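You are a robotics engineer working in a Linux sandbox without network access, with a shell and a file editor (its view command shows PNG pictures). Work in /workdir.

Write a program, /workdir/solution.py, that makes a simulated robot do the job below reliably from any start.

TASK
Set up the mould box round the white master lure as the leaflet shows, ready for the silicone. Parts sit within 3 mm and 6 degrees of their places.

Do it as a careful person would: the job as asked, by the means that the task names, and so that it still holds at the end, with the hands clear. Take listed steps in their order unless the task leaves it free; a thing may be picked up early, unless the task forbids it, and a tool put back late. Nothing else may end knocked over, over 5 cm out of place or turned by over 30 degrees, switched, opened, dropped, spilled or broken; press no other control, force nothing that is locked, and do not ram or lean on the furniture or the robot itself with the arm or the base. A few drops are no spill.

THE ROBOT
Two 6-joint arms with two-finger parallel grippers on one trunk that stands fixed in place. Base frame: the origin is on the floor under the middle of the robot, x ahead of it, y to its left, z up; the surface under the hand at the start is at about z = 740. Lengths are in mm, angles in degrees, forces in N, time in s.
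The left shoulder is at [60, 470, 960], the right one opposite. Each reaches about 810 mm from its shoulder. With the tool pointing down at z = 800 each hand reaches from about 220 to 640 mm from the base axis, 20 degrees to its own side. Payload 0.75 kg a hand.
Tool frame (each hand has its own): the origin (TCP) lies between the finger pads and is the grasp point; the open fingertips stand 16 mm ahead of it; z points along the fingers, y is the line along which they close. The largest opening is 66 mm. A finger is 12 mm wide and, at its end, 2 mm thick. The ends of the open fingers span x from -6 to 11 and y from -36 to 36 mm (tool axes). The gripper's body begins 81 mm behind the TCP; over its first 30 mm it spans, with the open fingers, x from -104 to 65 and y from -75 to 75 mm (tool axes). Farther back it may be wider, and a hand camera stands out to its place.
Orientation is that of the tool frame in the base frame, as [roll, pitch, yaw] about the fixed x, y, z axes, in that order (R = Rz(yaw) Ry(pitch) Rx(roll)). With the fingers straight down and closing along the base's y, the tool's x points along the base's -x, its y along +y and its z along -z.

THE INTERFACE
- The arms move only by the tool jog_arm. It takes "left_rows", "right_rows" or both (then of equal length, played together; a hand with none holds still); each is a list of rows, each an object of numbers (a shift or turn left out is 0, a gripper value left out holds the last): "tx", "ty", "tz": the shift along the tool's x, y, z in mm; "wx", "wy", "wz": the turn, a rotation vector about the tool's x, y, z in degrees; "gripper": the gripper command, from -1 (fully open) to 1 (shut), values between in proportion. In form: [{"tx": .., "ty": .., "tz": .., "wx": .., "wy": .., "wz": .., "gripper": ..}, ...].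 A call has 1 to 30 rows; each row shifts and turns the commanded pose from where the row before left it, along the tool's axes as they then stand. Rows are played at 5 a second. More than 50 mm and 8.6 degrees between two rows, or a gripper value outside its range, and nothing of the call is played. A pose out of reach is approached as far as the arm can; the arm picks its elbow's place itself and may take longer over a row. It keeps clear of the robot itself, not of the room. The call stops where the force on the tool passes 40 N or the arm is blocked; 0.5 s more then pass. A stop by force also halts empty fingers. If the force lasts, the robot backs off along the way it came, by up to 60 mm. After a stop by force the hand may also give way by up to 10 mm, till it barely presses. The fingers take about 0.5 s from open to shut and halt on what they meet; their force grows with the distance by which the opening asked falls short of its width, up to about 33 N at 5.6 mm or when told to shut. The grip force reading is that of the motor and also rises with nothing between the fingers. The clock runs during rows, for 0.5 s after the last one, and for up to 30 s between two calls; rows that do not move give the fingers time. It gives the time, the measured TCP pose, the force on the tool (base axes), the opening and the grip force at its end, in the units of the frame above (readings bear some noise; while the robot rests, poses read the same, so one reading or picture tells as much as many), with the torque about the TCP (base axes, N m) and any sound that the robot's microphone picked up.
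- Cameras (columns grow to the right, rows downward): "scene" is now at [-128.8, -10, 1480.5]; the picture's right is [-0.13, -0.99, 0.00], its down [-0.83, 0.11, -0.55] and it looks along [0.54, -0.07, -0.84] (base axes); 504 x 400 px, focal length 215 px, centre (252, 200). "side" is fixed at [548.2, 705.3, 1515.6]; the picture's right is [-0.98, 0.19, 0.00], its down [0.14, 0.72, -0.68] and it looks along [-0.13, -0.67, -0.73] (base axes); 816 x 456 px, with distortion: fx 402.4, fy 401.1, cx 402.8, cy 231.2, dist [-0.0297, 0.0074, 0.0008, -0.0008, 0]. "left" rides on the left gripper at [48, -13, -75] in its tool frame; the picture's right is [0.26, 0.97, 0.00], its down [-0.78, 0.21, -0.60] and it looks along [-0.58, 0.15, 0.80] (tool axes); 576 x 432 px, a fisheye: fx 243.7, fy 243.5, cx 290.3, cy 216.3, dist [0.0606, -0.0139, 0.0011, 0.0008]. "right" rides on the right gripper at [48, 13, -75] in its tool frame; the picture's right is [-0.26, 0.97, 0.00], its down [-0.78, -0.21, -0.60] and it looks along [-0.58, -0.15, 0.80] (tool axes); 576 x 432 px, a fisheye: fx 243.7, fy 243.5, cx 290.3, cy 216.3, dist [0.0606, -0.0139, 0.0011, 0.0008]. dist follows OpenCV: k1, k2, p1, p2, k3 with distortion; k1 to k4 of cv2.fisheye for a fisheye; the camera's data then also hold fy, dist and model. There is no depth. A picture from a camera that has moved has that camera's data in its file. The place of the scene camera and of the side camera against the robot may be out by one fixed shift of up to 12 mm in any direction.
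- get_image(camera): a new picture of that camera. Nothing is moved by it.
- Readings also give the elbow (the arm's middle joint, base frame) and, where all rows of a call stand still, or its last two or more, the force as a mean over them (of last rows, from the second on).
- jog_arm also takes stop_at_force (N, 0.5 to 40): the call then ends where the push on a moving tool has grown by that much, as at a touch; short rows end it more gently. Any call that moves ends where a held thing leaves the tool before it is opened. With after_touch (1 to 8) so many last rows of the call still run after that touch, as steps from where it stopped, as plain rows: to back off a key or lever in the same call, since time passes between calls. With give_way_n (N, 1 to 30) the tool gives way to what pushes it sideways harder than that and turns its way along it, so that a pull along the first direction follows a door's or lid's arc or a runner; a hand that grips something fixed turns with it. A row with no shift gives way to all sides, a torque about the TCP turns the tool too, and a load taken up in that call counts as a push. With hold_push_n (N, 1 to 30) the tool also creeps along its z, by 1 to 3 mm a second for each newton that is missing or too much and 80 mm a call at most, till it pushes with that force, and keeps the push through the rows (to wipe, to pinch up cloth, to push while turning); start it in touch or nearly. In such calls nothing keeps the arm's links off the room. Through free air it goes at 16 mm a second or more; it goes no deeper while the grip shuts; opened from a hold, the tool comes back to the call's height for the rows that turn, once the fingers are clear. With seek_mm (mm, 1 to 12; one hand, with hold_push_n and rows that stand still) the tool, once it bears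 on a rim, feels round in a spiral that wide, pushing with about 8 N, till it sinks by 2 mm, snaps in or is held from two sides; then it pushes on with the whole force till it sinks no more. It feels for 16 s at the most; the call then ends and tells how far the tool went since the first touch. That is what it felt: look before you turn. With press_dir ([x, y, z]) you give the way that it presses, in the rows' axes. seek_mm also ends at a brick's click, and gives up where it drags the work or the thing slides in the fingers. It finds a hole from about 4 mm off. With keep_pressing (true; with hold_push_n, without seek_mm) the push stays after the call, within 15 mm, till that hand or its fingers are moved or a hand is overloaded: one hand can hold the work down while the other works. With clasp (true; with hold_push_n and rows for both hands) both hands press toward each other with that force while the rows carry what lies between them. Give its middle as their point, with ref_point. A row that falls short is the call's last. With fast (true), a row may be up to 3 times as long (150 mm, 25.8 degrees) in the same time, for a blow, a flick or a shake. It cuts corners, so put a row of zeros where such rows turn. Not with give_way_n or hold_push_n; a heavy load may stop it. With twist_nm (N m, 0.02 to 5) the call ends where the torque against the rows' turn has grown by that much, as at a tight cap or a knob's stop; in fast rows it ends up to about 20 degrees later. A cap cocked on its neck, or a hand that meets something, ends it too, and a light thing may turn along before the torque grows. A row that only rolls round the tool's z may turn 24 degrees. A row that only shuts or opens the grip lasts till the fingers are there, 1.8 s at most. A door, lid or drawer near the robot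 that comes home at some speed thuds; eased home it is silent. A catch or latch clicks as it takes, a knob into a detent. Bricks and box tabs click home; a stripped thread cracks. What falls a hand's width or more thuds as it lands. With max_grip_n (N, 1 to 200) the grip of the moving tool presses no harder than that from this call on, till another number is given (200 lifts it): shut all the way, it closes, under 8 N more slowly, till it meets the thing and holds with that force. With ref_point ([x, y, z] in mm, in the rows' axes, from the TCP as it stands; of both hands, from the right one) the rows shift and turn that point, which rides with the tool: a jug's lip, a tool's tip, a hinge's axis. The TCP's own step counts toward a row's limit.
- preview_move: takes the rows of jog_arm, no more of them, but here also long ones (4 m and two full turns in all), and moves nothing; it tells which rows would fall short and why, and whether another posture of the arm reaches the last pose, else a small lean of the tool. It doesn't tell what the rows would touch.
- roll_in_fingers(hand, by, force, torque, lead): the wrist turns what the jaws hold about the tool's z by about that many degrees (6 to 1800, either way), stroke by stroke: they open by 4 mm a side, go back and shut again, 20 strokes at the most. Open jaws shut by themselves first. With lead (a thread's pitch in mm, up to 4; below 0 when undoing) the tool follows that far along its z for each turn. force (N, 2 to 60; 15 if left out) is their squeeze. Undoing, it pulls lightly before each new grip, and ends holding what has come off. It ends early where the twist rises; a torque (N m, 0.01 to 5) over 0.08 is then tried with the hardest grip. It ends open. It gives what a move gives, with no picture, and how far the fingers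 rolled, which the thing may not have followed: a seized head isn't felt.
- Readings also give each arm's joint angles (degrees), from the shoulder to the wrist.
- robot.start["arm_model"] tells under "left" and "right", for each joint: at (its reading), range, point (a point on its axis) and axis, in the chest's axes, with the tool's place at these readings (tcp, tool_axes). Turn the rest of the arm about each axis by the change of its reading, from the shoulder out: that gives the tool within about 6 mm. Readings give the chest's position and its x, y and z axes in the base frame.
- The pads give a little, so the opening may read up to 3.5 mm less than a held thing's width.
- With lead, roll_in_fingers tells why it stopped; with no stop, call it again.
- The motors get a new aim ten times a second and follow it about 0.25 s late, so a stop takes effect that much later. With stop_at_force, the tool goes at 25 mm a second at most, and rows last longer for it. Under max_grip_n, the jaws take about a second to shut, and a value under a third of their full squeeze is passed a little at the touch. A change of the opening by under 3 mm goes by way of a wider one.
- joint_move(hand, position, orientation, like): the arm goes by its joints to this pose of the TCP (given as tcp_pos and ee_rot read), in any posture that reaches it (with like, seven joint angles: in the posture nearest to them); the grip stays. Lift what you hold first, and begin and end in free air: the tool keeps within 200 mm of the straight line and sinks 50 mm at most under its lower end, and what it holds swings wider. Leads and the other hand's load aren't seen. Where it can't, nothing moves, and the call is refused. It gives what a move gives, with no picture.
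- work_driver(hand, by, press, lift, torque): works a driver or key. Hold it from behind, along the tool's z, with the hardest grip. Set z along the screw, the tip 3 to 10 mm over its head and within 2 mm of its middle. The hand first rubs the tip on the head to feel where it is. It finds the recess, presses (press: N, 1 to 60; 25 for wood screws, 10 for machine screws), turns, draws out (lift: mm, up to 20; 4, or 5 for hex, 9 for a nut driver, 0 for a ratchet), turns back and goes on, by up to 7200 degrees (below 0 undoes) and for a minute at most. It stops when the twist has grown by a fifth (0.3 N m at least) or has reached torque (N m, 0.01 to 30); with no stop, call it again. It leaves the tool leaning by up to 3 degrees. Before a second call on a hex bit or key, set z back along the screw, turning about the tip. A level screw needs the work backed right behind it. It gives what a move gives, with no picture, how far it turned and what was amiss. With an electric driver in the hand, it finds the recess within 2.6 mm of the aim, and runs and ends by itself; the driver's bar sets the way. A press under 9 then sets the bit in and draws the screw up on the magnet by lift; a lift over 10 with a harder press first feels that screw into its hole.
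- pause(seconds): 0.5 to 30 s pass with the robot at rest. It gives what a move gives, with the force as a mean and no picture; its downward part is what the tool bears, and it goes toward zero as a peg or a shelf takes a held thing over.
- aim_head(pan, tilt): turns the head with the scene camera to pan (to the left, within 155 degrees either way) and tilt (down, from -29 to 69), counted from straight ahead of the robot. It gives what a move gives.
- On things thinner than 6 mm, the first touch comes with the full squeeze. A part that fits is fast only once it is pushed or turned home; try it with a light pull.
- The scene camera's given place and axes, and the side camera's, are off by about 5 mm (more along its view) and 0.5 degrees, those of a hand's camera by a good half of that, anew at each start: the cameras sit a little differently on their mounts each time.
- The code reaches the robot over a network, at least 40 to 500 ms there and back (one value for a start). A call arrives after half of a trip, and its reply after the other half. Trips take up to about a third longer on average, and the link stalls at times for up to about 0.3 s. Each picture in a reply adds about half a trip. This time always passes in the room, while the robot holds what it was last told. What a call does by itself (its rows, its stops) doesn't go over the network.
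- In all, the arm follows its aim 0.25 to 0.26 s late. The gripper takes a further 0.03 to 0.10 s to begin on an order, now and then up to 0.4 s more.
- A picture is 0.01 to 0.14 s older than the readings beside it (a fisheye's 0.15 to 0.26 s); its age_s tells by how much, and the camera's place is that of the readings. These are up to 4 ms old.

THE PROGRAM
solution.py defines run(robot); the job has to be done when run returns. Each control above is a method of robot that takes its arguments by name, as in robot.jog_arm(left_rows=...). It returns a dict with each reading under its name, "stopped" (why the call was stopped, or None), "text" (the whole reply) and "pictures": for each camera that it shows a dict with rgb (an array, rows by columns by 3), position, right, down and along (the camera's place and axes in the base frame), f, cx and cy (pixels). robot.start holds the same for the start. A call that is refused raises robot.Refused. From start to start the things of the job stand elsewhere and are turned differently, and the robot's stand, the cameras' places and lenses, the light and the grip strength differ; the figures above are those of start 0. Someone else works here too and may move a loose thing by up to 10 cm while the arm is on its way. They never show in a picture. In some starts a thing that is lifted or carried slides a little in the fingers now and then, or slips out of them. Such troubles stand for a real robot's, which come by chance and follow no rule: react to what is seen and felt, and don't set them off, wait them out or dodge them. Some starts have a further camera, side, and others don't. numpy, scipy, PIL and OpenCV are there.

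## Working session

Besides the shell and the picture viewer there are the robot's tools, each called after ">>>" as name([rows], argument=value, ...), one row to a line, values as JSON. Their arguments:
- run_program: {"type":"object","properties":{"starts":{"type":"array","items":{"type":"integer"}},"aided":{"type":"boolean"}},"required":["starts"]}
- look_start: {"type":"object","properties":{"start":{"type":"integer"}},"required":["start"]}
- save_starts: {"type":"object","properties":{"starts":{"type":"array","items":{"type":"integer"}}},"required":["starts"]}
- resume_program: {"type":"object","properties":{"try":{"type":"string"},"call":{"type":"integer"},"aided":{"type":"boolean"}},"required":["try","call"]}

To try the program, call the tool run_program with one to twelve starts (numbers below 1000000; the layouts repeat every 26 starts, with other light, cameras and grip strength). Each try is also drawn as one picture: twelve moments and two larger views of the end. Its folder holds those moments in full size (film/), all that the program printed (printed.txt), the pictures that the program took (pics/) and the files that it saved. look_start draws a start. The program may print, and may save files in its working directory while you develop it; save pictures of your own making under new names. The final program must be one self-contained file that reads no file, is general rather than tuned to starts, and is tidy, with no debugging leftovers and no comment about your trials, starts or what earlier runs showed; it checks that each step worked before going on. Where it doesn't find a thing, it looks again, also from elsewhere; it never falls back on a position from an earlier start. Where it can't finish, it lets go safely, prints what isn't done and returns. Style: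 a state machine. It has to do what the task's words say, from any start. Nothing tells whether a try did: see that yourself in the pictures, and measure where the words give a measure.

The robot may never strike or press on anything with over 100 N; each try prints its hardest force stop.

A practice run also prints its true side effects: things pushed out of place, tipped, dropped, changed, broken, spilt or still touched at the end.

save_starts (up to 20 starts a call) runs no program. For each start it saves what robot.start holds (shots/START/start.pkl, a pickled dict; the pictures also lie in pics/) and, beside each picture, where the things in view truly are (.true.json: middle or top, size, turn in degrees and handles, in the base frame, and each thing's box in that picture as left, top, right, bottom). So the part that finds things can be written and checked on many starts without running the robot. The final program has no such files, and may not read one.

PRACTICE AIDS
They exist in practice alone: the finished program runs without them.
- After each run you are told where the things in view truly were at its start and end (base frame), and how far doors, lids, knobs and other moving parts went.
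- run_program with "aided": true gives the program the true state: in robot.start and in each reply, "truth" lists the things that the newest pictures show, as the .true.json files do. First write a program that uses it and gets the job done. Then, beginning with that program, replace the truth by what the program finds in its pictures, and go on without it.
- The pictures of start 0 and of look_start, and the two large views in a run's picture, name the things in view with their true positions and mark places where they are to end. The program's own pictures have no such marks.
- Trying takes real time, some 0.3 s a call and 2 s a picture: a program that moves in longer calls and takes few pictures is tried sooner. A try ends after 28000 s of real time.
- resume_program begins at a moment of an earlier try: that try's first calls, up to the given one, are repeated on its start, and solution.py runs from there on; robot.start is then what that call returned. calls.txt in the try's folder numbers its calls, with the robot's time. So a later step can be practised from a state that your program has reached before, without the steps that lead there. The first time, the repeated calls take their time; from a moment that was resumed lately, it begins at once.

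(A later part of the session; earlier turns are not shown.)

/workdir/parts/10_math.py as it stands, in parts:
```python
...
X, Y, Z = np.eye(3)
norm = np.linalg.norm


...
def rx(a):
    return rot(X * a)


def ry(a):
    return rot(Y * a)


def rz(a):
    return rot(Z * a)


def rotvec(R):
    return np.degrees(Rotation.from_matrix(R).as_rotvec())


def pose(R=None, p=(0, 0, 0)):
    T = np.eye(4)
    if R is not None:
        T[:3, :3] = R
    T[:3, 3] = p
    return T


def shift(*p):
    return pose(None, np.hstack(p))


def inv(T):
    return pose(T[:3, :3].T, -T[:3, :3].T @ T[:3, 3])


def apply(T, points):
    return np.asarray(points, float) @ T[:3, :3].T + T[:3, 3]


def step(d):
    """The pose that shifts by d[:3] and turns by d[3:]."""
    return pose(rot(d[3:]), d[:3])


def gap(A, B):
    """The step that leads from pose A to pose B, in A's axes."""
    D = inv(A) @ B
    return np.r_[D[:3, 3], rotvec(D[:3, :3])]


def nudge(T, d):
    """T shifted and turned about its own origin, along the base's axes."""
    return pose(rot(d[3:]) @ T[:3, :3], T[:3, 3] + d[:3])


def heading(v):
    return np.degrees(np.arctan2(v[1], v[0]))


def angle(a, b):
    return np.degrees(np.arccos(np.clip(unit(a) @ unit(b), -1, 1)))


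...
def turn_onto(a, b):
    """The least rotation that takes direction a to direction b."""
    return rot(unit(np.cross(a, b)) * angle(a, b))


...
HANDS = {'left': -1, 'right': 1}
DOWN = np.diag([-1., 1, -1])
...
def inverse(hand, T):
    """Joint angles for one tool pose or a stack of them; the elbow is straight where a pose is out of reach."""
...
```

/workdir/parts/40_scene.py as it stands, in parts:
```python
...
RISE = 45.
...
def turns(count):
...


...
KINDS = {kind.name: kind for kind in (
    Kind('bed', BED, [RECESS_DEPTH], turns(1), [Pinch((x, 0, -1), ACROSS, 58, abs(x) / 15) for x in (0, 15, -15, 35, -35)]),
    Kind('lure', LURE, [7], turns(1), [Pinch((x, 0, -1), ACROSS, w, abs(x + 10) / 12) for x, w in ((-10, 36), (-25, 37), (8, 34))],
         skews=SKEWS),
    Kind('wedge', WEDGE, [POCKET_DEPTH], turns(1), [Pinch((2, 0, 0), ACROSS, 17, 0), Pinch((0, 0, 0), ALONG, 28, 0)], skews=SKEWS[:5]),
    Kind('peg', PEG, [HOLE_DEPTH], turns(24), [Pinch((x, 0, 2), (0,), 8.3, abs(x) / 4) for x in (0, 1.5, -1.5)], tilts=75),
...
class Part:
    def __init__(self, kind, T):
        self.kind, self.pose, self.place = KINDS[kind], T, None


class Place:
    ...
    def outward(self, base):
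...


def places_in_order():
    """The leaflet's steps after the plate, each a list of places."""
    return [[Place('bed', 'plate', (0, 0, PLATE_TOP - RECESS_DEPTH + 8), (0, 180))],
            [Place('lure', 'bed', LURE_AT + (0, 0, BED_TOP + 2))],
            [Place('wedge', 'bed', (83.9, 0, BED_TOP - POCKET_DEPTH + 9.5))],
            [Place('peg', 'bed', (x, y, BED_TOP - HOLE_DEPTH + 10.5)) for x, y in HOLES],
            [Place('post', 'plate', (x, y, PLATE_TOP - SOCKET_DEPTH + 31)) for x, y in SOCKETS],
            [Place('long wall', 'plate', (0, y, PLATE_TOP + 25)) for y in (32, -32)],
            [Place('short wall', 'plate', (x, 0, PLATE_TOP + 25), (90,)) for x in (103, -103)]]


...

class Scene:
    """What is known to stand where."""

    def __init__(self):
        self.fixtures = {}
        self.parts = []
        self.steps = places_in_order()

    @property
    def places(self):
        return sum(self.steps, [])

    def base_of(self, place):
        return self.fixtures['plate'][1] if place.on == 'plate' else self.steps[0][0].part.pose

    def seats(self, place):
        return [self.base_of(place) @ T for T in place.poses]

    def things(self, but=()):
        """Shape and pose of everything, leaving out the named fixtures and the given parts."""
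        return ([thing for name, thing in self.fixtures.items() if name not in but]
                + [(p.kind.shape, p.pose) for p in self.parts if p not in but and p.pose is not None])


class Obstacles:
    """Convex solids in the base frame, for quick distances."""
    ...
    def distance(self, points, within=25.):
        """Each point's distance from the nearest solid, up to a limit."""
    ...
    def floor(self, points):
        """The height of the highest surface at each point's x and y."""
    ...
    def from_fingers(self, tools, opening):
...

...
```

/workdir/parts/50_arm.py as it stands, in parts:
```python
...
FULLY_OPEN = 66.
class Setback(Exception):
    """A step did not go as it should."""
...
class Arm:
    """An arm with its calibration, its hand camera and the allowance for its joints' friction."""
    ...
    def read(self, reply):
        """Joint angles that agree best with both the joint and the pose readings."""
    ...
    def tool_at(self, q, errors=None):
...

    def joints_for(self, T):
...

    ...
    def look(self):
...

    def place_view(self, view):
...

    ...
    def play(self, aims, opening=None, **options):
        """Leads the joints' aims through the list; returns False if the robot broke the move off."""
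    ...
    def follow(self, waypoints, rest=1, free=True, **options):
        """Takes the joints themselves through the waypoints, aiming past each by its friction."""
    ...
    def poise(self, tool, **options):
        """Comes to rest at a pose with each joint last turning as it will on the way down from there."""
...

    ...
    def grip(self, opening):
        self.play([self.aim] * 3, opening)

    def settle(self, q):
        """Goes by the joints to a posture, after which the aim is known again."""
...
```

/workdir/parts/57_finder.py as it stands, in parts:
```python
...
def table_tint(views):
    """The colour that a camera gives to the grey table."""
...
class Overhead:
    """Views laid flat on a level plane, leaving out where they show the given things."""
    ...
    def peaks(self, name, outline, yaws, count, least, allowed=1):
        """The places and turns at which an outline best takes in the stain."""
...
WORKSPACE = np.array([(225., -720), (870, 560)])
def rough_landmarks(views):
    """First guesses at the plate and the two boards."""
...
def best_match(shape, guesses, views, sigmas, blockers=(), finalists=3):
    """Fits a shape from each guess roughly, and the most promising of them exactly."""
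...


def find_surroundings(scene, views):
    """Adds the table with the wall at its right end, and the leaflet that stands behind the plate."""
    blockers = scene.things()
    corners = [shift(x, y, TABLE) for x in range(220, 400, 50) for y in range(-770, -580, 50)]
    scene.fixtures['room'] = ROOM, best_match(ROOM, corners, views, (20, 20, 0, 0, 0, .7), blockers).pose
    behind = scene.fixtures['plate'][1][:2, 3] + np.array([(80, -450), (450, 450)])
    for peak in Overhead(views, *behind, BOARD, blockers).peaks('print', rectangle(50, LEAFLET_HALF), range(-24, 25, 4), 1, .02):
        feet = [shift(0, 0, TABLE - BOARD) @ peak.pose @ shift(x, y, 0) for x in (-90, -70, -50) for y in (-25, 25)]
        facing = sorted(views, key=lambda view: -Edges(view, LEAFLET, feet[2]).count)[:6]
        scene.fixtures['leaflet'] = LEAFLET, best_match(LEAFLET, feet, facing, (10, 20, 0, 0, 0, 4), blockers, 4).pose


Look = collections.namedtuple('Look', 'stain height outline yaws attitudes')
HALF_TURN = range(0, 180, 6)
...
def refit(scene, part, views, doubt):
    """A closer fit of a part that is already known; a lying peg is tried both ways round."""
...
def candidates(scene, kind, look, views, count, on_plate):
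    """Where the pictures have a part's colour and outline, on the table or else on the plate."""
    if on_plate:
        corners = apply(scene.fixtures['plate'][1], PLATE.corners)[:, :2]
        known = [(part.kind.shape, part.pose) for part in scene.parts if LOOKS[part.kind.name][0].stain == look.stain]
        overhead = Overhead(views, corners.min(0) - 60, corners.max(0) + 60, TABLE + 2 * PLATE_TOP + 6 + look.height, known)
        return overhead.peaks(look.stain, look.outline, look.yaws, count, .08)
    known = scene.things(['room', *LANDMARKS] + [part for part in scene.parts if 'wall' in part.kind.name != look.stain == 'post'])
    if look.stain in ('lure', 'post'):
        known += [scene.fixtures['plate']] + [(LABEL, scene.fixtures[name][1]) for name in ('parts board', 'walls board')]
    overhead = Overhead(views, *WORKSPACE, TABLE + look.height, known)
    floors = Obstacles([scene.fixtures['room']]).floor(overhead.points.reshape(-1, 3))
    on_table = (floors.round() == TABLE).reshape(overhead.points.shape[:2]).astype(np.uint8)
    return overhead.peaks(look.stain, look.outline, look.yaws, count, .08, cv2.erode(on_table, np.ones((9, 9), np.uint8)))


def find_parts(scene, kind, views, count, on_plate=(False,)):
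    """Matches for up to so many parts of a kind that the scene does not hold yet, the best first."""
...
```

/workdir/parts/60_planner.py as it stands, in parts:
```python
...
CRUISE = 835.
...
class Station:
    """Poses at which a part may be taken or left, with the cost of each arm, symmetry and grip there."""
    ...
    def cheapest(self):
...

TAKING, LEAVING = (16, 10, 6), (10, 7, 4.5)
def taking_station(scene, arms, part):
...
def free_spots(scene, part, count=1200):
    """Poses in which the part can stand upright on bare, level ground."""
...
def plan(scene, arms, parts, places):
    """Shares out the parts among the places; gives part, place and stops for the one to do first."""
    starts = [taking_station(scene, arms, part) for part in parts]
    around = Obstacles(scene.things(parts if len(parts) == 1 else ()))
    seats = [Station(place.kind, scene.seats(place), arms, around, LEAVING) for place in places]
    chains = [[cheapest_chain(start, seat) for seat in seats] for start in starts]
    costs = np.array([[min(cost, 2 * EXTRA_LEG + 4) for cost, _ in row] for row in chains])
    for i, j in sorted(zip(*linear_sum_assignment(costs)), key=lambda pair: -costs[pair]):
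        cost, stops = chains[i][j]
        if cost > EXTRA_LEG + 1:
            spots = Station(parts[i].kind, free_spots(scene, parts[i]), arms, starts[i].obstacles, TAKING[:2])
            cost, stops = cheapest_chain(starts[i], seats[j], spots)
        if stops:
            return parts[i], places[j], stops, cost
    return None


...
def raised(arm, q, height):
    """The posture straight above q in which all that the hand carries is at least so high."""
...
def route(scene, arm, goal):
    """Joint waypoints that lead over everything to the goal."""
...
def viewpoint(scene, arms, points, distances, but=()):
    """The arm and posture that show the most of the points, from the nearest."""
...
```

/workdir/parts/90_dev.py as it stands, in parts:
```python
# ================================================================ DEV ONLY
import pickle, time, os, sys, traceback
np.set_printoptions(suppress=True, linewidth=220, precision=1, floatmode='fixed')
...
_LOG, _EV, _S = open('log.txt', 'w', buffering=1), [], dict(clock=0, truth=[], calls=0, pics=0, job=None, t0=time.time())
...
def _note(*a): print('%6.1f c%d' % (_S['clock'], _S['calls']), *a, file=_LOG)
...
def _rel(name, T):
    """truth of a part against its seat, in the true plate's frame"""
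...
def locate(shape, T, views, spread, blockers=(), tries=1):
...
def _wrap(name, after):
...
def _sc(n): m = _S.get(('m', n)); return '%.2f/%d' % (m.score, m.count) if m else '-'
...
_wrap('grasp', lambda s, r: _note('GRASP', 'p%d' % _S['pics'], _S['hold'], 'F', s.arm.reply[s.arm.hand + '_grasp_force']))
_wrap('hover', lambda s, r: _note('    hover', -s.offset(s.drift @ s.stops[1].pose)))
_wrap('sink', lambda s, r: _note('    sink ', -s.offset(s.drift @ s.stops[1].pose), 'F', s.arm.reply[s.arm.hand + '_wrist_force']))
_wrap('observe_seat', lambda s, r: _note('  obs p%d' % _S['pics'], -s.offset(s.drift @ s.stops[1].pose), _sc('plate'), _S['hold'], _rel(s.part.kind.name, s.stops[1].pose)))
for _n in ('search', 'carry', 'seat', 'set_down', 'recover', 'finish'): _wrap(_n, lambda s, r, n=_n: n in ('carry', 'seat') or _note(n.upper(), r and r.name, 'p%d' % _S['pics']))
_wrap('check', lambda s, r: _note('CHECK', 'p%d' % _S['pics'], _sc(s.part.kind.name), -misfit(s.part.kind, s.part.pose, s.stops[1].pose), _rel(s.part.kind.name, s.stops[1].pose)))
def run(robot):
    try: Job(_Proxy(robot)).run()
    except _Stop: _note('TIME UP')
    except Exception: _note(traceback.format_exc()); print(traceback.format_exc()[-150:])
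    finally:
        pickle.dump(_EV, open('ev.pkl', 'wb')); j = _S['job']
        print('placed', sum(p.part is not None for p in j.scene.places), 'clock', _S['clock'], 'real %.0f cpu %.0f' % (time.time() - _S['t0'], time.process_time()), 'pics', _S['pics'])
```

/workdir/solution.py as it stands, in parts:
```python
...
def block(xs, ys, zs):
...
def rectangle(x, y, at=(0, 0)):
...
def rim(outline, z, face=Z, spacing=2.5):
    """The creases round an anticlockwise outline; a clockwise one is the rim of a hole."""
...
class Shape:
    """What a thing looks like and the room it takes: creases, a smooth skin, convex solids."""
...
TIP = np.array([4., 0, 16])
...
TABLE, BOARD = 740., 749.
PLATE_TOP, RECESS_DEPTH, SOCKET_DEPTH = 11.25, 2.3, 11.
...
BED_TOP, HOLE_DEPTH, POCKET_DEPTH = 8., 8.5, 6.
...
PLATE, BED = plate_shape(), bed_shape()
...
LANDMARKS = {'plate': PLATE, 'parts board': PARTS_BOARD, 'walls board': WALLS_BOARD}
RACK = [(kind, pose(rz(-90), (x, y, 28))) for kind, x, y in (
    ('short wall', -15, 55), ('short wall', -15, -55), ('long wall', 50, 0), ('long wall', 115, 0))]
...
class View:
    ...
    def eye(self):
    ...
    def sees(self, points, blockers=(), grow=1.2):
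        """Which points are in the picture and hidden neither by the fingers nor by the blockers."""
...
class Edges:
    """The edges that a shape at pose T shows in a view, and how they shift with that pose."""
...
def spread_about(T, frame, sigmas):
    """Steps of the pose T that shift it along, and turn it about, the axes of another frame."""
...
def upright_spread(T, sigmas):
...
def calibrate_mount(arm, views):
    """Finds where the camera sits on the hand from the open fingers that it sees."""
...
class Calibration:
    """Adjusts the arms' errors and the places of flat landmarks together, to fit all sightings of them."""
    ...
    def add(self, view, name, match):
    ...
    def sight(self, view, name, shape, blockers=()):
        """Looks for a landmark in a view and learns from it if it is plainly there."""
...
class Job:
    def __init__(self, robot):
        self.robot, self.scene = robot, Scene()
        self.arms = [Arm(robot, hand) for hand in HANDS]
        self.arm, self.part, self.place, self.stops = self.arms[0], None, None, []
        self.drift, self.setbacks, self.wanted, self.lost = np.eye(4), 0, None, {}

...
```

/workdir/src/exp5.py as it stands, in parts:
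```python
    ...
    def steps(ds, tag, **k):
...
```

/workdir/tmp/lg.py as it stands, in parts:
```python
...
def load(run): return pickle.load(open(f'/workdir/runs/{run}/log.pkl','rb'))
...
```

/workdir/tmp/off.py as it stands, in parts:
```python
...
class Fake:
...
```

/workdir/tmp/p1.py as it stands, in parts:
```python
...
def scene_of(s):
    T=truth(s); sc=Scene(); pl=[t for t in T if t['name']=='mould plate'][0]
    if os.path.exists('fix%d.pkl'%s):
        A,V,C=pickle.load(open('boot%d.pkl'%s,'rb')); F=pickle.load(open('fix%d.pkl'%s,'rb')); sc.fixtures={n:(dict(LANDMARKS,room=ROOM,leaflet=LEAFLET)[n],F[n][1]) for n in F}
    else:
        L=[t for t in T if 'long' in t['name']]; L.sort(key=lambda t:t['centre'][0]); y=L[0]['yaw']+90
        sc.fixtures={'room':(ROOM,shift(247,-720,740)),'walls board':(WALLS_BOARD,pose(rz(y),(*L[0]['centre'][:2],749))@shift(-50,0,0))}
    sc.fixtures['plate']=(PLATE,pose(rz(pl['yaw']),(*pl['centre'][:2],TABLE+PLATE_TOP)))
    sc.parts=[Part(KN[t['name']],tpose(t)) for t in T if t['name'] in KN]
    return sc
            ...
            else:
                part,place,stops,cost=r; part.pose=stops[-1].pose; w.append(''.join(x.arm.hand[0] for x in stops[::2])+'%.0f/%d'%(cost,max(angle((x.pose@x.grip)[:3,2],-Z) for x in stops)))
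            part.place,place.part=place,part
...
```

View /workdir/tmp/a.png

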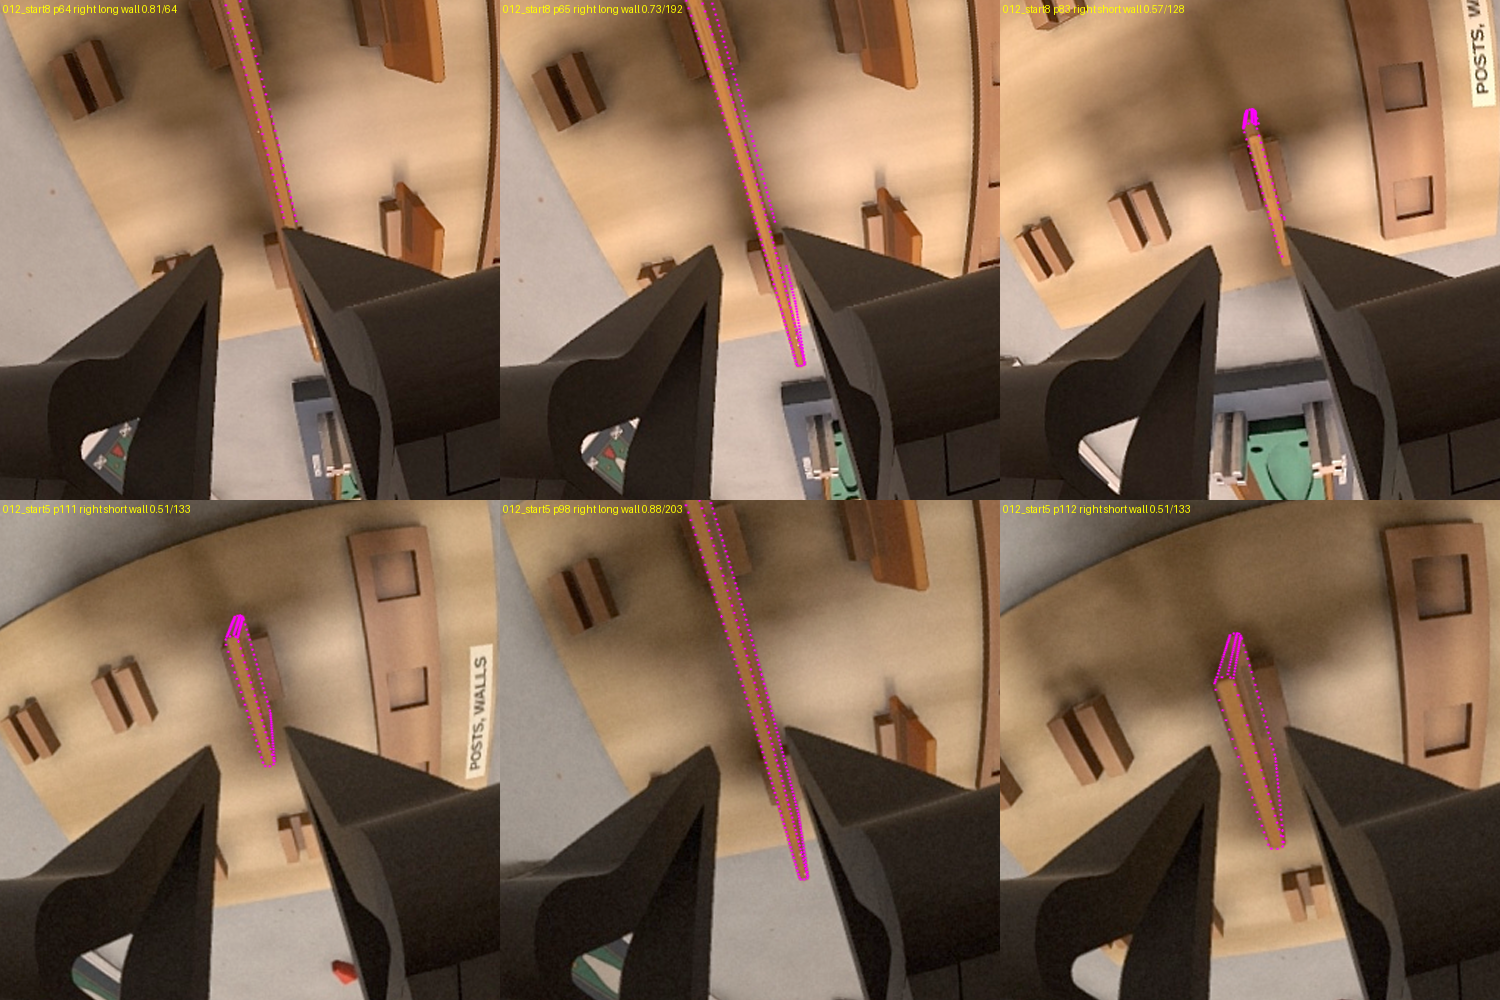

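```bash
cd /workdir && cat > tmp/ed.py <<'E'
def sub(f,a,b):
    f='/workdir/parts/'+f; s=open(f).read(); assert s.count(a)==1,(f,a,s.count(a)); open(f,'w').write(s.replace(a,b))
def between(f,a,b,new):
    f='/workdir/parts/'+f; s=open(f).read(); i=s.index(a); j=s.index(b,i) if b else len(s); open(f,'w').write(s[:i]+new+s[j:])
E
cat > parts/70_job.py <<'E'
# ---------------------------------------------------------------- the job

State = enum.Enum('State', 'SURVEY CHOOSE SEARCH APPROACH GRASP CARRY SEAT SET_DOWN CHECK INSPECT RECOVER FINISH DONE')
FIRST_LOOKS = ((300, 470, 960, 0, -5), (500, 460, 940, 0, 5), (540, 300, 950, 0, 15), (470, 150, 940, 10, 10),
               (330, 170, 950, 10, -5), (390, 320, 940, 0, -5))
COUNTS = collections.Counter(place.kind for places in places_in_order() for place in places)
MOST_CHOICES, MOST_SETBACKS, MOST_TAPS = 120, 24, 14
FLAT = np.array([1, 1, 0, 0, 0, 1])
# The bed's way into its recess: x, y and z of its leading corner from the seat, then its roll and pitch.
TUCK = ((-3.5, -3.5, 5, 4, 2), (-3.5, -3.5, -3, 4, 2), (2.5, -3.5, -3, 4, 2), (2, -3.5, -4, 4, 0),
        (1, 2.5, -4, 4, 0), (0, 2, -4, 0, 0), (0, 0, -5, 0, 0))


def misfit(kind, T, seat):
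    """The shift, and the turn about its middle, that bring a part to the nearest form of its seat."""
    if kind.name == 'peg':
        return np.r_[seat[:3, 3] - T[:3, 3], rotvec(turn_onto(T[:3, 2], seat[:3, 2]))]
    turn = min((rotvec((seat @ S)[:3, :3] @ T[:3, :3].T) for S in kind.symmetries), key=norm)
    return np.r_[seat[:3, 3] - T[:3, 3], turn]


def foot_moves(kind, T, off):
    """How far a step moves the underside of a part sideways, and how far down, at the most."""
    foot = kind.cloud @ T[:3, :3].T
    moves = off[:3] + np.cross(np.radians(off[3:]), foot[foot[:, 2] < foot[:, 2].min() + 5])
    return norm(moves[:, :2], axis=1).max(), -moves[:, 2].min()


def coverage(scene, views, points, but=()):
    """How well each point has been seen: 1 for each clear view from near by."""
    things = scene.things(but)
    return sum((view.sees(points, things) * np.minimum(300 / norm(points - view.eye, axis=1), 1) ** 4 for view in views), np.zeros(len(points)))


class Job:
    def __init__(self, robot):
        self.robot, self.scene = robot, Scene()
        self.arms = [Arm(robot, hand) for hand in HANDS]
        self.arm, self.part, self.place, self.stops = self.arms[0], None, None, []
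        self.calibration, self.drift = None, np.eye(4)
        self.choices, self.setbacks, self.unsure = 0, 0, False
        self.wanted, self.sought, self.lost = None, set(), {}

    def run(self):
        state = State.SURVEY
        while state is not State.DONE:
            try:
                state = getattr(self, state.name.lower())()
            except (Setback, self.robot.Refused) as trouble:
                print(f'{state.name}: {trouble}')
                self.setbacks, self.unsure = self.setbacks + 1, True
                state = State.RECOVER if self.setbacks < MOST_SETBACKS + 4 else State.FINISH

    # ---- moving and looking

    def travel(self, arm, tool):
        for other in self.arms:
            if other is not arm:
                self.park(other)
        self.arm = arm
        if not arm.follow(route(self.scene, arm, arm.joints_for(tool))):
            raise Setback('the arm was stopped on its way')

    def park(self, arm):
        if np.abs(arm.joints - arm.home).max() > 5:
            self.arm = arm
            if not arm.follow(route(self.scene, arm, arm.home), rest=0):
                raise Setback('the arm was stopped on its way home')

    def slide(self, tool, **options):
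        if not self.arm.slide(tool, **options):
            raise Setback('the hand was stopped')

    def look_at(self, points, distances, arms=None, but=()):
        found = viewpoint(self.scene, arms or self.arms, points, distances, but)
        if not found:
            raise Setback('there is no place to look from')
        self.travel(*found)
        self.arm.grip(FULLY_OPEN)
        return self.arm.look()

    def look_over(self, points, views, count, distances=(200, 280), but=()):
        """Adds views of those points that have been seen least."""
        for _ in range(count):
            seen = coverage(self.scene, views, points, but)
            views.append(self.look_at(points[seen <= max(.5, np.percentile(seen, 25))], distances, but=but))

    def table_points(self):
        """Points a little above whatever is on the table."""
        points = apply(self.scene.pose_of('room'), list(itertools.product(range(15, 500, 35), range(80, 1170, 35), [22])))
        points[:, 2] += (Obstacles([self.scene.fixtures['plate']]).floor(points) > 0) * 32
        return points[Obstacles(self.scene.things()).distance(points) > 8]

    def sight_all(self, views):
        def share(pair):
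            view, name = pair
            T = self.calibration.pose_of(name)
            seen = Edges(view.arm.place_view(view), LANDMARKS[name], T, most=2000).count / len(LANDMARKS[name].creases)
            return seen / norm(view.eye - T[:3, 3]) * (2 if name == 'plate' else 1) * (seen > .2)

        pairs = sorted(filter(share, itertools.product(views, LANDMARKS)), key=share, reverse=True)
        for _ in range(2):
            walls = [(KINDS[kind].shape, self.calibration.pose_of('walls board') @ T) for kind, T in RACK]
            pairs = [(view, name) for view, name in pairs if not self.calibration.sight(view, name, LANDMARKS[name], walls)]
        self.scene.fixtures.update({name: (shape, self.calibration.pose_of(name)) for name, shape in LANDMARKS.items()})
        self.scene.parts = [Part(kind, self.scene.pose_of('walls board') @ T, 'walls board') for kind, T in RACK]

    def around(self, but):
        """The things near the plate, where the working arm sees them."""
        return [(shape, self.drift @ T) for shape, T in self.scene.things(['room', 'robot', *but])]

    def anchor(self, view):
        """Finds the plate in a view; the drift then leads from the scene to where this arm sees it."""
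        plate, arm = self.scene.pose_of('plate'), view.arm
        blockers = self.around(['plate', arm.part]) + ([(arm.part.kind.shape, view.tool @ arm.hold)] if arm.part else [])
        for scale, tries in ((1, 1), (3, 3)):
            T = self.drift @ plate
            match = locate(PLATE, T, [view], upright_spread(T, scale * np.array([2.5, 2.5, 1.5, .5, .5, .7])), blockers, tries)
            if match.score > .55 and match.count > 50:
                moved = gap(plate, match.pose) * FLAT
                if norm(moved * (1, 1, 0, 0, 0, 2)) > (6 if arm.part else 2.5):
                    self.scene.move('plate', plate @ step(moved))
                self.drift = match.pose @ inv(self.scene.pose_of('plate'))
                return True
        return False

    def on_plate(self, view):
        """The view, placed by where it shows the plate."""
        self.anchor(view)
        view = copy.copy(view)
        view.pose = inv(self.drift) @ view.pose
        return view

    def holding(self):
        return self.arm.part and self.arm.opening > max(self.stops[0].width - 8, 1.5)

    def check_hold(self, view):
        """Measures how the part lies in the fingers; it counts as having slid only where the picture plainly says so."""
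        arm = self.arm
        if not self.holding():
            raise Setback('the part is no longer in the fingers')
        T, blockers = view.tool @ arm.hold, self.around([arm.part])
        firm, slid = (locate(arm.part.kind.shape, T, [view], spread_about(T, view.tool @ shift(TIP), sigmas), blockers, tries)
                      for sigmas, tries in (((.4, .3, .4, .4, .5, .6), 2), ((4, .5, 5, 2, 10, 4), 4)))
        match = slid if slid.score - firm.score > max(.15, 7 / (firm.count + 1)) else firm
        if match.score > .3:
            arm.hold = inv(view.tool) @ match.pose

    def forget(self, part):
        self.lost[part.kind] = part.pose[:3, 3]
        self.sought.discard(part.kind)
        self.scene.parts.remove(part)

    def judge(self, part, views):
        """The match for a part that should be in its place, and whether it is there."""
        spread = upright_spread(part.pose, (1.5, 1.5, 1, 1.5, 1.5, 1.5))
        match = locate(part.kind.shape, part.pose, views, spread, self.scene.things([part]), tries=2)
        off = misfit(part.kind, match.pose, part.pose)
        aside, raised_by = foot_moves(part.kind, part.pose, off)
        sunk = part.kind.name != 'bed' or (aside < 2 and raised_by < 1.4)
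        return match, match.score > .35 and norm(off[:3]) < 3 and norm(off[3:]) < 6 and sunk

    def take_back(self, part, match):
        """Counts a part as loose again."""
        if part.place:
            part.place.part, part.place = None, None
        part.on = None
        if match.score > .5:
            part.pose = match.pose
        else:
            self.forget(part)

    # ---- seating

    def observe_seat(self):
        view = self.arm.look()
        self.check_hold(view)
        self.anchor(view)
        return self.drift @ self.scene.base_of(self.place) @ self.seat_pose

    def offset(self, T):
        """The step that would bring the held part to the pose."""
        return misfit(self.part.kind, self.arm.tool @ self.arm.hold, T)

    def tool_for(self, T, height):
        """The tool pose that holds the part so high over the pose."""
        return nudge(self.arm.tool @ self.arm.hold, self.offset(shift(0, 0, height) @ T)) @ inv(self.arm.hold)

    def hover(self, T, height):
        for _ in range(3):
            if not self.arm.poise(self.tool_for(T, height)):
                raise Setback('the hand was stopped')
            off = self.offset(shift(0, 0, height) @ T)
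            if foot_moves(self.part.kind, T, off)[0] < .9 and abs(off[2]) < 2:
                break

    def sink(self, T, start):
        """Lowers the part lightly toward the pose, rim by rim; returns the height at which it is held up."""
        kind = self.part.kind
        levels = sorted([rim - 4 for rim in kind.rims] + [36, 18] * ('wall' in kind.name) + [-2], reverse=True)
        for level in (level for level in levels if level < start):
            clear = self.place.outward(self.scene.pose_of('plate')) * 1.2 * ('wall' in kind.name and 0 < level < 20)
            self.slide(self.tool_for(shift(clear) @ T, level), free=False)
            height = -self.offset(T)[2]
            if height > level + 2.3 or level < -1:
                break
        return height

    def tap_in(self, seat):
        """Lowers the part until it enters, taking new aim each time that it meets a rim."""
        kind = self.part.kind
        height = kind.rims[0]
        for tap in range(MOST_TAPS):
            target = shift(rz(137 * tap) @ X * .12 * tap * (tap > 2)) @ seat
            self.hover(target, height + 3)
            height = self.sink(target, height)
            if height < kind.rims[-1] / 2:
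                return
            seat = self.observe_seat()
            height = kind.rims[0] if tap % 4 == 3 else min([rim for rim in kind.rims if rim > height - 3] or kind.rims[:1])
        raise Setback(f'the {kind.name} would not go into its place')

    def tuck_in(self, seat):
        """Leads the bed in by one corner: along to the end of the recess, over to its side, and flat."""
        corner = shift(100, 29, -BED_TOP)
        for x, y, z, roll, pitch in TUCK:
            self.slide(seat @ corner @ pose(rx(-roll) @ ry(pitch), (x, y, z)) @ inv(corner) @ inv(self.arm.hold), free=z > 0)

    def let_go(self):
        arm = self.arm
        arm.grip(self.stops[1].opening)
        arm.part = None
        self.slide(shift(0, 0, RISE) @ arm.tool)

    # ---- the states

    def survey(self):
        views = []
        for arm in self.arms:
            arm.settle(arm.home)
        for arm in self.arms:
            own, side = [], HANDS[arm.hand]
            for x, y, z, yaw, lean in FIRST_LOOKS:
                arm.follow([inverse(arm.hand, pose(rz(side * yaw) @ ry(-lean) @ DOWN, (x, -side * y, z)))])
                own.append(arm.look())
            arm.follow([arm.home], rest=0)
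            calibrate_mount(arm, own)
            arm.tint = table_tint([arm.place_view(view) for view in own])
            views += own
        self.calibration = Calibration(self.arms, rough_landmarks(views))
        self.sight_all(views)
        find_surroundings(self.scene, [view.arm.place_view(view) for view in views])
        for arm in self.arms:
            for _ in range(2):
                views.append(self.look_at(apply(self.scene.pose_of('plate'), PLATE.creases[::8, :3]), (200, 280), [arm], ['plate']))
                self.sight_all(views[-1:])
        points = self.table_points()
        for _ in range(6):
            unseen = points[coverage(self.scene, views, points) < .8]
            if len(unseen) < 6:
                break
            views.append(self.look_at(unseen, (220, 280)))
            self.sight_all(views[-1:])
        views = [view.arm.place_view(view) for view in views]
        for kind in COUNTS:
            if 'wall' not in kind.name:
                self.scene.parts += [Part(kind.name, match.pose) for match in find_parts(self.scene, kind, views, COUNTS[kind])]
        return State.CHOOSE

    def choose(self):
        self.choices += 1
        if self.choices > MOST_CHOICES or self.setbacks > MOST_SETBACKS:
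            return State.FINISH
        if self.unsure:
            return State.INSPECT
        places = self.scene.next_places()
        if not places:
            return State.FINISH
        for self.wanted in COUNTS:
            if self.wanted not in self.sought and len(self.scene.parts_of(self.wanted)) < COUNTS[self.wanted]:
                return State.SEARCH
        self.wanted = places[0].kind
        parts = [part for part in self.scene.parts_of(self.wanted) if not part.place]
        if not parts:
            return State.SEARCH
        found = plan(self.scene, self.arms, parts, places)
        if not found:
            self.forget(parts[0])
            raise Setback(f'no way was found to move the {self.wanted.name}')
        self.part, self.place, self.stops = found
        self.drift = np.eye(4)
        return State.APPROACH

    def search(self):
        kind, views, points = self.wanted, [], self.table_points()
        self.sought.add(kind)
        near = norm(points - self.lost.get(kind, np.inf), axis=1) < 140
        for region, looks, least in [(points[near], 3, .55)] * int(near.any()) + [(points, 4, .55), (points, 4, .5), (points, 4, .42)]:
            self.look_over(region, views, looks)
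            missing = COUNTS[kind] - len(self.scene.parts_of(kind))
            found = [match for match in find_parts(self.scene, kind, views, missing, (False, True)) if match.score > least]
            self.scene.parts += [Part(kind.name, match.pose) for match in found]
            if len(found) == missing:
                return State.CHOOSE
        print(f'A {kind.name} was not found.')
        self.setbacks += 5
        return State.CHOOSE

    def approach(self):
        part, stop = self.part, self.stops[0]
        hover, planned = shift(0, 0, RISE) @ stop.pose @ stop.grip, part.pose
        roomy = Obstacles(self.scene.things()).from_fingers([hover], FULLY_OPEN) > 10
        if not roomy:
            stop.arm.grip(stop.opening)
        self.travel(stop.arm, hover)
        stop.arm.grip(FULLY_OPEN if roomy else stop.opening)
        view = stop.arm.look()
        match = refit(self.scene, part, [view], 1.2 if part.on and follow_board(self.scene, part.on, view) else 3.5)
        if match.score < .4:
            self.forget(part)
            print(f'The {part.kind.name} is not where it was.')
            return State.CHOOSE
        moved = misfit(part.kind, planned, match.pose)
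        part.pose = nudge(planned, moved)
        self.stops[0] = stop._replace(pose=part.pose @ inv(planned) @ stop.pose)
        return State.GRASP if norm(moved[:3]) < 7 and norm(moved[3:]) < 12 else State.CHOOSE

    def grasp(self):
        arm, part, stop = self.arm, self.part, self.stops[0]
        arm.grip(stop.opening)
        for height in (30, 16, 5, 0):
            self.slide(shift(0, 0, height) @ stop.pose @ stop.grip, free=height > 5)
        view = arm.look()
        match = locate(part.kind.shape, part.pose, [view], upright_spread(part.pose, (1.5, 1.5, .5, .5, .5, 1)), self.scene.things([part]))
        seen = (match.pose if match.score > .4 else part.pose) @ inv(part.pose) @ stop.pose
        arm.grip(0)
        if not max(stop.width - 6, 1.5) < arm.opening < stop.width + 5:
            raise Setback(f'the {part.kind.name} was not gripped')
        off = gap(shift(TIP), inv(arm.tool) @ seen @ stop.grip @ shift(TIP)) * (1, 0, 1, 0, 1, 0)
        arm.part, arm.hold, part.on = part, shift(TIP) @ step(off) @ shift(-TIP) @ inv(stop.grip), None
        self.slide(shift(0, 0, RISE) @ arm.tool)
        self.check_hold(arm.look())
        return State.CARRY

    def carry(self):
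        arm, part = self.arm, self.part
        around, held = Obstacles(self.scene.things([part])), (inv(arm.hold), self.stops[0].width)
        seating = bool(self.place) and len(self.stops) == 2
        poses = self.scene.seats(self.place) if seating else [self.stops[1].pose]
        stop = self.place and Station(part.kind, poses, [arm], around, LEAVING, held).cheapest()
        if not stop:
            seating, stop = False, Station(part.kind, free_spots(self.scene, part), [arm], around, LEAVING, held).cheapest()
        self.stops[1] = stop = stop or self.stops[0]._replace(grip=held[0])
        self.travel(arm, shift(0, 0, part.kind.rise if seating else RISE) @ stop.pose @ stop.grip)
        return State.SEAT if seating else State.SET_DOWN

    def seat(self):
        part = self.part
        self.seat_pose = inv(self.scene.base_of(self.place)) @ self.stops[1].pose
        self.slide(self.tool_for(self.observe_seat(), part.kind.rims[0] + 9))
        (self.tuck_in if part.kind.name == 'bed' else self.tap_in)(self.observe_seat())
        part.pose, part.on = self.scene.base_of(self.place) @ self.seat_pose, 'plate'
        self.let_go()
        return State.CHECK

    def set_down(self):
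        arm, spot = self.arm, self.stops[1].pose
        self.check_hold(arm.look())
        for height in (16, 5, -2):
            self.slide(self.tool_for(spot, height), free=height > 5)
        self.part.pose, self.place = shift(-self.offset(spot)[:2], 0) @ spot, None
        self.let_go()
        return State.CHECK

    def check(self):
        part, place, view = self.part, self.place, self.arm.look()
        if not place:
            match = refit(self.scene, part, [view], 3)
            if match.score < .4:
                self.forget(part)
                raise Setback(f'the {part.kind.name} did not stay where it was set down')
            part.pose = match.pose
            return State.CHOOSE
        match, seated = self.judge(part, [self.on_plate(view)])
        if not seated:
            self.take_back(part, match)
            raise Setback(f'the {part.kind.name} does not sit in its place')
        if part.kind.name == 'bed':
            part.pose = part.pose @ step(gap(part.pose, match.pose) * FLAT / 2)
        part.place, place.part = place, part
        self.unsure = self.unsure or not self.scene.next_places()
        return State.CHOOSE

    def inspect(self):
        placed, views = [part for part in self.scene.parts if part.place], []
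        self.look_over(apply(self.scene.pose_of('plate'), PLATE.creases[::8, :3]), views, 2, (190, 250), ['plate', *placed])
        self.drift = np.eye(4)
        if not any(self.anchor(view) for view in views):
            self.look_over(self.table_points(), views, 4)
            find_plate(self.scene, views)
            raise Setback('the plate is not where it was')
        views = [self.on_plate(view) for view in views]
        for part in placed:
            if not self.judge(part, views)[1]:
                close = self.on_plate(self.look_at(apply(part.pose, part.kind.cloud), (130, 170), but=[part]))
                match, seated = self.judge(part, [close])
                if not seated:
                    print(f'A {part.kind.name} has left its place.')
                    self.take_back(part, match)
        self.unsure = False
        return State.CHOOSE

    def recover(self):
        arm = self.arm
        if 'room' not in self.scene.fixtures:
            return State.SURVEY
        if arm.part and not self.holding():
            arm.part.pose = arm.tool @ arm.hold
            self.forget(arm.part)
            arm.part = None
        if not arm.part:
            arm.grip(min(FULLY_OPEN, arm.opening + 8))
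        arm.slide(arm.tool_at(raised(arm, arm.joints, CRUISE)))
        arm.settle(arm.joints)
        self.place = None
        return State.CARRY if arm.part else State.CHOOSE

    def finish(self):
        arm = self.arm
        if arm.part:
            points = apply(arm.tool @ arm.hold, arm.part.kind.cloud)
            drop = (points[:, 2] - np.maximum(Obstacles(self.scene.things([arm.part])).floor(points), TABLE)).min()
            arm.slide(shift(0, 0, -drop) @ arm.tool, free=False)
            arm.grip(min(FULLY_OPEN, arm.opening + 10))
            arm.part = None
        for arm in self.arms:
            arm.slide(arm.tool_at(raised(arm, arm.joints, CRUISE + 40)))
            arm.follow([arm.home])
        for place in self.scene.places:
            if not place.part:
                print(f'Not done: a {place.kind.name} is not in its place.')
        return State.DONE


def run(robot):
    Job(robot).run()
E
python3 - <<'E'
import sys; sys.path.insert(0,'/workdir/tmp')
from ed import *
sub('40_scene.py','''    def __init__(self, kind, T):
        self.kind, self.pose, self.place = KINDS[kind], T, None
''','''    """A part with its pose, the fixture that it moves with, and the place that it has been put in."""

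    def __init__(self, kind, T, on=None):
        self.kind, self.pose, self.on, self.place = KINDS[kind], T, on, None
''')
sub('40_scene.py','BED_TOP + 2))','BED_TOP + .7))')
sub('40_scene.py','''

class Scene:''','''ROBOT = Shape([block((-600, 135), (-700, 700), (0, 865))])


class Scene:''')
sub('40_scene.py','self.fixtures = {}','self.fixtures = {\'robot\': (ROBOT, np.eye(4))}')
sub('40_scene.py','''    def base_of(self, place):
        return self.fixtures['plate'][1] if''','''    def next_places(self):
        """The empty places of the first step that is not done."""
        return next(filter(None, ([place for place in places if not place.part] for places in self.steps)), [])

    def parts_of(self, kind):
        return [part for part in self.parts if part.kind is kind]

    def pose_of(self, fixture):
        return self.fixtures[fixture][1]

    def move(self, fixture, T):
        """Takes a fixture to a new pose, with the parts on it."""
        shape, old = self.fixtures[fixture]
        self.fixtures[fixture] = shape, T
        for part in self.parts:
            if part.on == fixture:
                part.pose = T @ inv(old) @ part.pose

    def base_of(self, place):
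        return self.pose_of('plate') if''')
sub('40_scene.py','''[(p.kind.shape, p.pose) for p in self.parts if p not in but and p.pose is not None])''','''[(part.kind.shape, part.pose) for part in self.parts if part not in but])''')
sub('40_scene.py','''        return self.pose_of('plate') if place.on == 'plate' else self.steps[0][0].part.pose''','''        return self.pose_of('plate') if place.on == 'plate' else self.parts_of(KINDS['bed'])[0].pose''')
sub('50_arm.py','''        self.play([self.aim] * 3, opening)
''','''        if abs(opening - self.opening) > 1.5:
            self.play([self.aim] * 3, opening)
''')
sub('60_planner.py','return parts[i], places[j], stops, cost','return parts[i], places[j], stops')
sub('57_finder.py','''Look = collections''','''def find_plate(scene, views):
    """Looks for the plate all over the table."""
    for peak in Overhead(views, *WORKSPACE, BOARD + 10).peaks('plate', rectangle(135, 60), range(0, 180, 5), 1, .03):
        guesses = [pose(peak.pose[:3, :3] @ R, (*peak.pose[:2, 3], TABLE + PLATE_TOP)) for R in turns(2)]
        T = min(guesses, key=lambda T: angle(T[:3, 0], scene.pose_of('plate')[:3, 0]))
        scene.move('plate', best_match(PLATE, [T] * 4, views, (8, 8, 0, 0, 0, 3)).pose)


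def follow_board(scene, name, view):
    """Brings a board and the parts on it up to date from a view; tells whether it was plainly seen."""
    shape, T = scene.fixtures[name]
    match = locate(shape, T, [view], upright_spread(T, (4, 4, .5, .2, .2, 1.5)), scene.things([name]), 3)
    plain = match.score > .5 and match.count > 60
    if plain:
        scene.move(name, T @ step(gap(T, match.pose) * FLAT))
    return plain


Look = collections''')
sub('70_job.py','FLAT = np.array([1, 1, 0, 0, 0, 1])\n','')
sub('10_math.py','norm = np.linalg.norm\n','FLAT = np.array([1, 1, 0, 0, 0, 1])\nnorm = np.linalg.norm\n')
sub('70_job.py','1.2 if part.on and follow_board',"1.2 if part.on == 'walls board' and follow_board")
sub('70_job.py','self.arm, self.part, self.place, self.stops = self.arms[0], None, None, []','self.arm, self.part, self.place, self.seat_pose, self.stops = self.arms[0], None, None, None, []')
s=open('/workdir/parts/57_finder.py').read().replace("scene.fixtures['plate'][1]","scene.pose_of('plate')").replace("scene.fixtures[name][1]","scene.pose_of(name)"); open('/workdir/parts/57_finder.py','w').write(s)
# dev
sub('90_dev.py',"_wrap('hover', lambda s, r: _note('    hover', -s.offset(s.drift @ s.stops[1].pose)))","def _seat(s): return s.scene.base_of(s.place) @ s.seat_pose\n_wrap('hover', lambda s, r: _note('    hover', -s.offset(s.drift @ _seat(s))))")
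sub('90_dev.py',"'    sink ', -s.offset(s.drift @ s.stops[1].pose)","'    sink ', -s.offset(s.drift @ _seat(s))")
sub('90_dev.py',"-s.offset(s.drift @ s.stops[1].pose), _sc('plate'), _S['hold'], _rel(s.part.kind.name, s.stops[1].pose)))","-s.offset(r), _sc('plate'), _S['hold'], _rel(s.part.kind.name, _seat(s))))")
between('90_dev.py',"_wrap('check', lambda","def run(robot)","""_wrap('check', lambda s, r: _note('CHECK', s.part.kind.name, 'p%d' % _S['pics'], _sc(s.part.kind.name), _rel(s.part.kind.name, s.part.pose)))
_judge = Job.judge
def _judge2(s, part, views):
    m, ok = _judge(s, part, views); off = misfit(part.kind, m.pose, part.pose)
    _note('  judge', part.kind.name, ok, '%.2f/%d' % (m.score, m.count), -off, np.array(foot_moves(part.kind, part.pose, off)), _sc('plate'), _rel(part.kind.name, part.pose)); return m, ok
Job.judge = _judge2
_slide = Job.slide
def _slide2(s, tool, **k):
    _slide(s, tool, **k)
    if sys._getframe(1).f_code.co_name == 'tuck_in': _note('    tuck', gap(s.drift @ _seat(s), s.arm.tool @ s.arm.hold), 'F', s.arm.reply[s.arm.hand + '_wrist_force'])
Job.slide = _slide2
""")
sub('90_dev.py',"'set_down', 'recover', 'finish')","'set_down', 'inspect', 'recover', 'finish')")
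sub('90_dev.py',"'pics', _S['pics'])","'pics', _S['pics'], 'MB', resource.getrusage(0).ru_maxrss // 1024)")
sub('90_dev.py',"import pickle,","import resource, pickle,")
E
sed -i 's/part,place,stops,cost=r/part,place,stops=r; cost=0/; s/sc.fixtures={n:/sc.fixtures|={n:/; s/sc.fixtures={.room/sc.fixtures|={'"'"'room/' tmp/p1.py
./build.sh "limit=200,skip=('lure','wedge','peg','post','long wall','short wall')"; python3 -m pyflakes solution.py 2>/dev/null | head; ls *.pkl tmp/*.pkl | head -40 | tr '\n' ' '
```

```text
1960 solution.py
tmp/boot1.pkl tmp/boot10.pkl tmp/boot11.pkl tmp/boot14.pkl tmp/boot16.pkl tmp/boot18.pkl tmp/boot2.pkl tmp/boot20.pkl tmp/boot22.pkl tmp/boot3.pkl tmp/boot4.pkl tmp/boot5.pkl tmp/cal.pkl tmp/fix1.pkl tmp/fix10.pkl tmp/fix11.pkl tmp/fix14.pkl tmp/fix16.pkl tmp/fix18.pkl tmp/fix2.pkl tmp/fix20.pkl tmp/fix22.pkl tmp/fix3.pkl tmp/fix4.pkl tmp/fix5.pkl tmp/mounts.pkl tmp/views5.pkl tmp/views6.pkl ls: cannot access '*.pkl': No such file or directory
```

```bash
cd /workdir/tmp && (python3 p1.py $(seq 0 12) > p1a.txt 2>&1 &) ; python3 p1.py $(seq 13 25) > p1b.txt 2>&1; sleep 20; cat p1a.txt p1b.txt | sed 's/\([lr]\)0\//\1/g; s/ | / /g' | cut -c1-200
```

```text
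0 8s bed l25 lure lr30 wedg l5 peg r40 r20 l15 l10 post r60 r10 r5 r0 long r0 r0 shor r5 r0
1 10s bed l35 lure lr45 wedg l20 peg lr5 lr0 l25 l20 post r60 r50 r20 r0 long r0 r0 shor r15 r0
2 9s bed l20 lure lr15 wedg l0 peg lr15 l40 l5 l5 post r60 r55 r20 r5 long r0 r0 shor r5 r0
3 12s bed lr10 lure lr5 wedg l15 peg l20 r15 r15 l10 post r45 r55 l15 r0 long r15 r10 shor rl15 r0
4 23s bed lr10 lure lr0 wedg l30 peg l30 l25 r20 NONE post r55 r15 r0 r0 long r10 r0 shor r25 r0
5 7s bed l15 lure l0 wedg r0 peg l30 l25 l0 l0 post r15 r5 r0 r0 long r0 r0 shor r5 r0
6 16s bed lr5 lure lr0 wedg rl25 peg l45 l25 r10 r0 post r40 r25 r0 r0 long r15 r5 shor rl25 r0
7 9s bed l25 lure NONE wedg r0 peg l40 l30 l10 l5 post rl15 r35 r5 r0 long r25 r10 shor rl5 r0
8 8s bed r10 lure lr0 wedg l5 peg l35 r25 l10 l5 post r55 r30 r0 r0 long r20 r5 shor rl5 r0
9 13s bed l20 lure lr0 wedg l15 peg lr10 l40 l5 l5 post rr70 l5 r5 r5 long rl20 r0 shor r15 r5
10 16s bed lr0 lure lr30 wedg l25 peg lr15 l30 l20 r20 post r65 r15 r0 r0 long r5 r0 shor r25 r0
11 24s bed NONE lure NONE wedg lr0 peg l15 r10 r10 NONE post r70 r30 l30 r0 long r25 r10 shor rl20 r0
12 9s bed l10 lure ll40 wedg l35 peg r30 l25 l5 l0 post r35 r20 l10 r5 long rl15 r20 shor r25 r15
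13 7s bed r0 lure lr40 wedg l10 peg r40 r20 l15 l10 post r55 r15 r0 r0 long r15 r0 shor r25 r0
14 19s bed l30 lure lr0 wedg lr20 peg lr0 lr20 l10 l10 post r65 r30 r10 r0 long rl35 r0 shor r15 r5
15 7s bed l30 lure lr0 wedg l10 peg lr20 l45 l15 l10 post l25 r20 r0 r0 long r15 r0 shor r35 r0
16 22s bed l20 lure NONE wedg lr35 peg l15 r5 l0 NONE post r55 l5 r0 r0 long r20 r5 shor rl5 r0
17 8s bed l10 lure NONE wedg l10 peg l30 l25 l0 l0 post r55 r15 r10 r0 long rl10 r5 shor r20 r10
18 17s bed lr20 lure NONE wedg lr25 peg l50 l35 l25 l15 post rl55 r45 r5 r0 long r30 r20 shor rl20 r0
19 8s bed r25 lure lr0 wedg ll30 peg r40 l40 l15 l10 post l30 r20 r0 r0 long r15 r0 shor r45 r0
20 9s bed r30 lure r0 wedg r15 peg l40 l30 r25 r0 post r55 r70 r5 r0 long r0 r0 shor r5 r0
21 10s bed l20 lure lr40 wedg lr10 peg l40 l35 l5 l0 post r60 r15 r10 r0 long rl20 r0 shor r20 r5
22 31s bed lr10 lure lr25 wedg l35 peg l40 l30 r5 NONE post r35 r5 r0 NONE long r0 NONE shor r25 r0
23 7s bed l35 lure NONE wedg lr0 peg l45 l15 l10 r5 post r75 l45 r5 r0 long r25 r5 shor r40 r0
24 24s bed lr20 lure NONE wedg r5 peg l40 l30 r25 r10 post r45 r0 r0 NONE long r25 r20 shor rl40 r0
25 11s bed r5 lure lr0 wedg lr15 peg lr25 r35 l20 l15 post r55 r15 r5 r0 long r20 r0 shor r25 r0
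```

```bash
cd /workdir && sed -i 's/BED_TOP + .7))/BED_TOP + 2))/' parts/40_scene.py && cat > tmp/p2.py <<'E'
from p1 import *
st=pickle.load(open('/workdir/shots/0/start.pkl','rb')); arms=[Arm(Fake(st),h) for h in HANDS]
for s in map(int,sys.argv[1:]):
    sc=scene_of(s)
    for places in sc.steps:
        k=places[0].kind
        while any(p.part is None for p in places):
            parts=[p for p in sc.parts if p.kind is k and not p.place]; pl=[p for p in places if p.part is None]
            r=plan(sc,arms,parts,pl)
            if r is None:
                part,place=parts[0],pl[0]
                a=taking_station(sc,arms,part); b=Station(k,sc.seats(place),arms,Obstacles(sc.things([part])),LEAVING)
                n0=np.isfinite(a.costs).sum((1,2,3)),np.isfinite(b.costs).sum((1,2,3))
                print(s,k.name,part.pose[:3,3],'tilt %.0f yaw %.0f'%(angle(part.pose[:3,2],Z),heading(part.pose[:,0])),'seat',sc.seats(place)[0][:3,3],'postures',*n0,'take',bool(a.cheapest()),'seat',bool(b.cheapest()),
                  [(p.kind.name,p.pose[:3,3]) for p in sc.parts if p is not part and norm(p.pose[:3,3]-part.pose[:3,3])<70])
                part.pose=sc.seats(place)[0]
            else: part,place,stops=r; part.pose=stops[-1].pose
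            part.place,place.part=place,part
E
cd tmp; (python3 p2.py 4 11 16 > p1a.txt 2>&1 &) ; python3 p2.py 22 24 7 17 18 23; sleep 5; cat p1a.txt
```

```text
22 peg [744. 224. 750.] tilt 0 yaw -150 seat [ 567.81 -197.59  778.2 ] postures [0 0] [  0 863] take False seat True []
22 post [ 751. -320.  750.] tilt 90 yaw 84 seat [555.35 -15.55 782.5 ] postures [ 0 19] [34 51] take False seat True []
22 long wall [ 675. -406.  777.] tilt 0 yaw -87 seat [ 569.69 -117.55  787.5 ] postures [0 0] [  0 160] take False seat True []
24 post [ 729. -291.  750.] tilt 90 yaw 105 seat [634.94   8.95 782.5 ] postures [0 0] [10  4] take False seat True []
18 lure [339.  30. 749.] tilt 0 yaw -83 seat [534.1  -22.26 778.2 ] postures [520 401] [ 0 36] take True seat False []
4 peg [648.  39. 750.] tilt 0 yaw 174 seat [ 477.  -177.2  778.2] postures [0 0] [   0 1180] take False seat True []
11 bed [665. 291. 753.] tilt 0 yaw 55 seat [514.  -61.  768.2] postures [0 0] [  0 186] take False seat True []
11 peg [558. 404. 744.] tilt 90 yaw -1 seat [539.81  16.04 778.2 ] postures [29  0] [249 156] take True seat True []
16 peg [424. 406. 744.] tilt 90 yaw -170 seat [486.  -94.2 778.2] postures [63  0] [ 81 903] take True seat True []
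```

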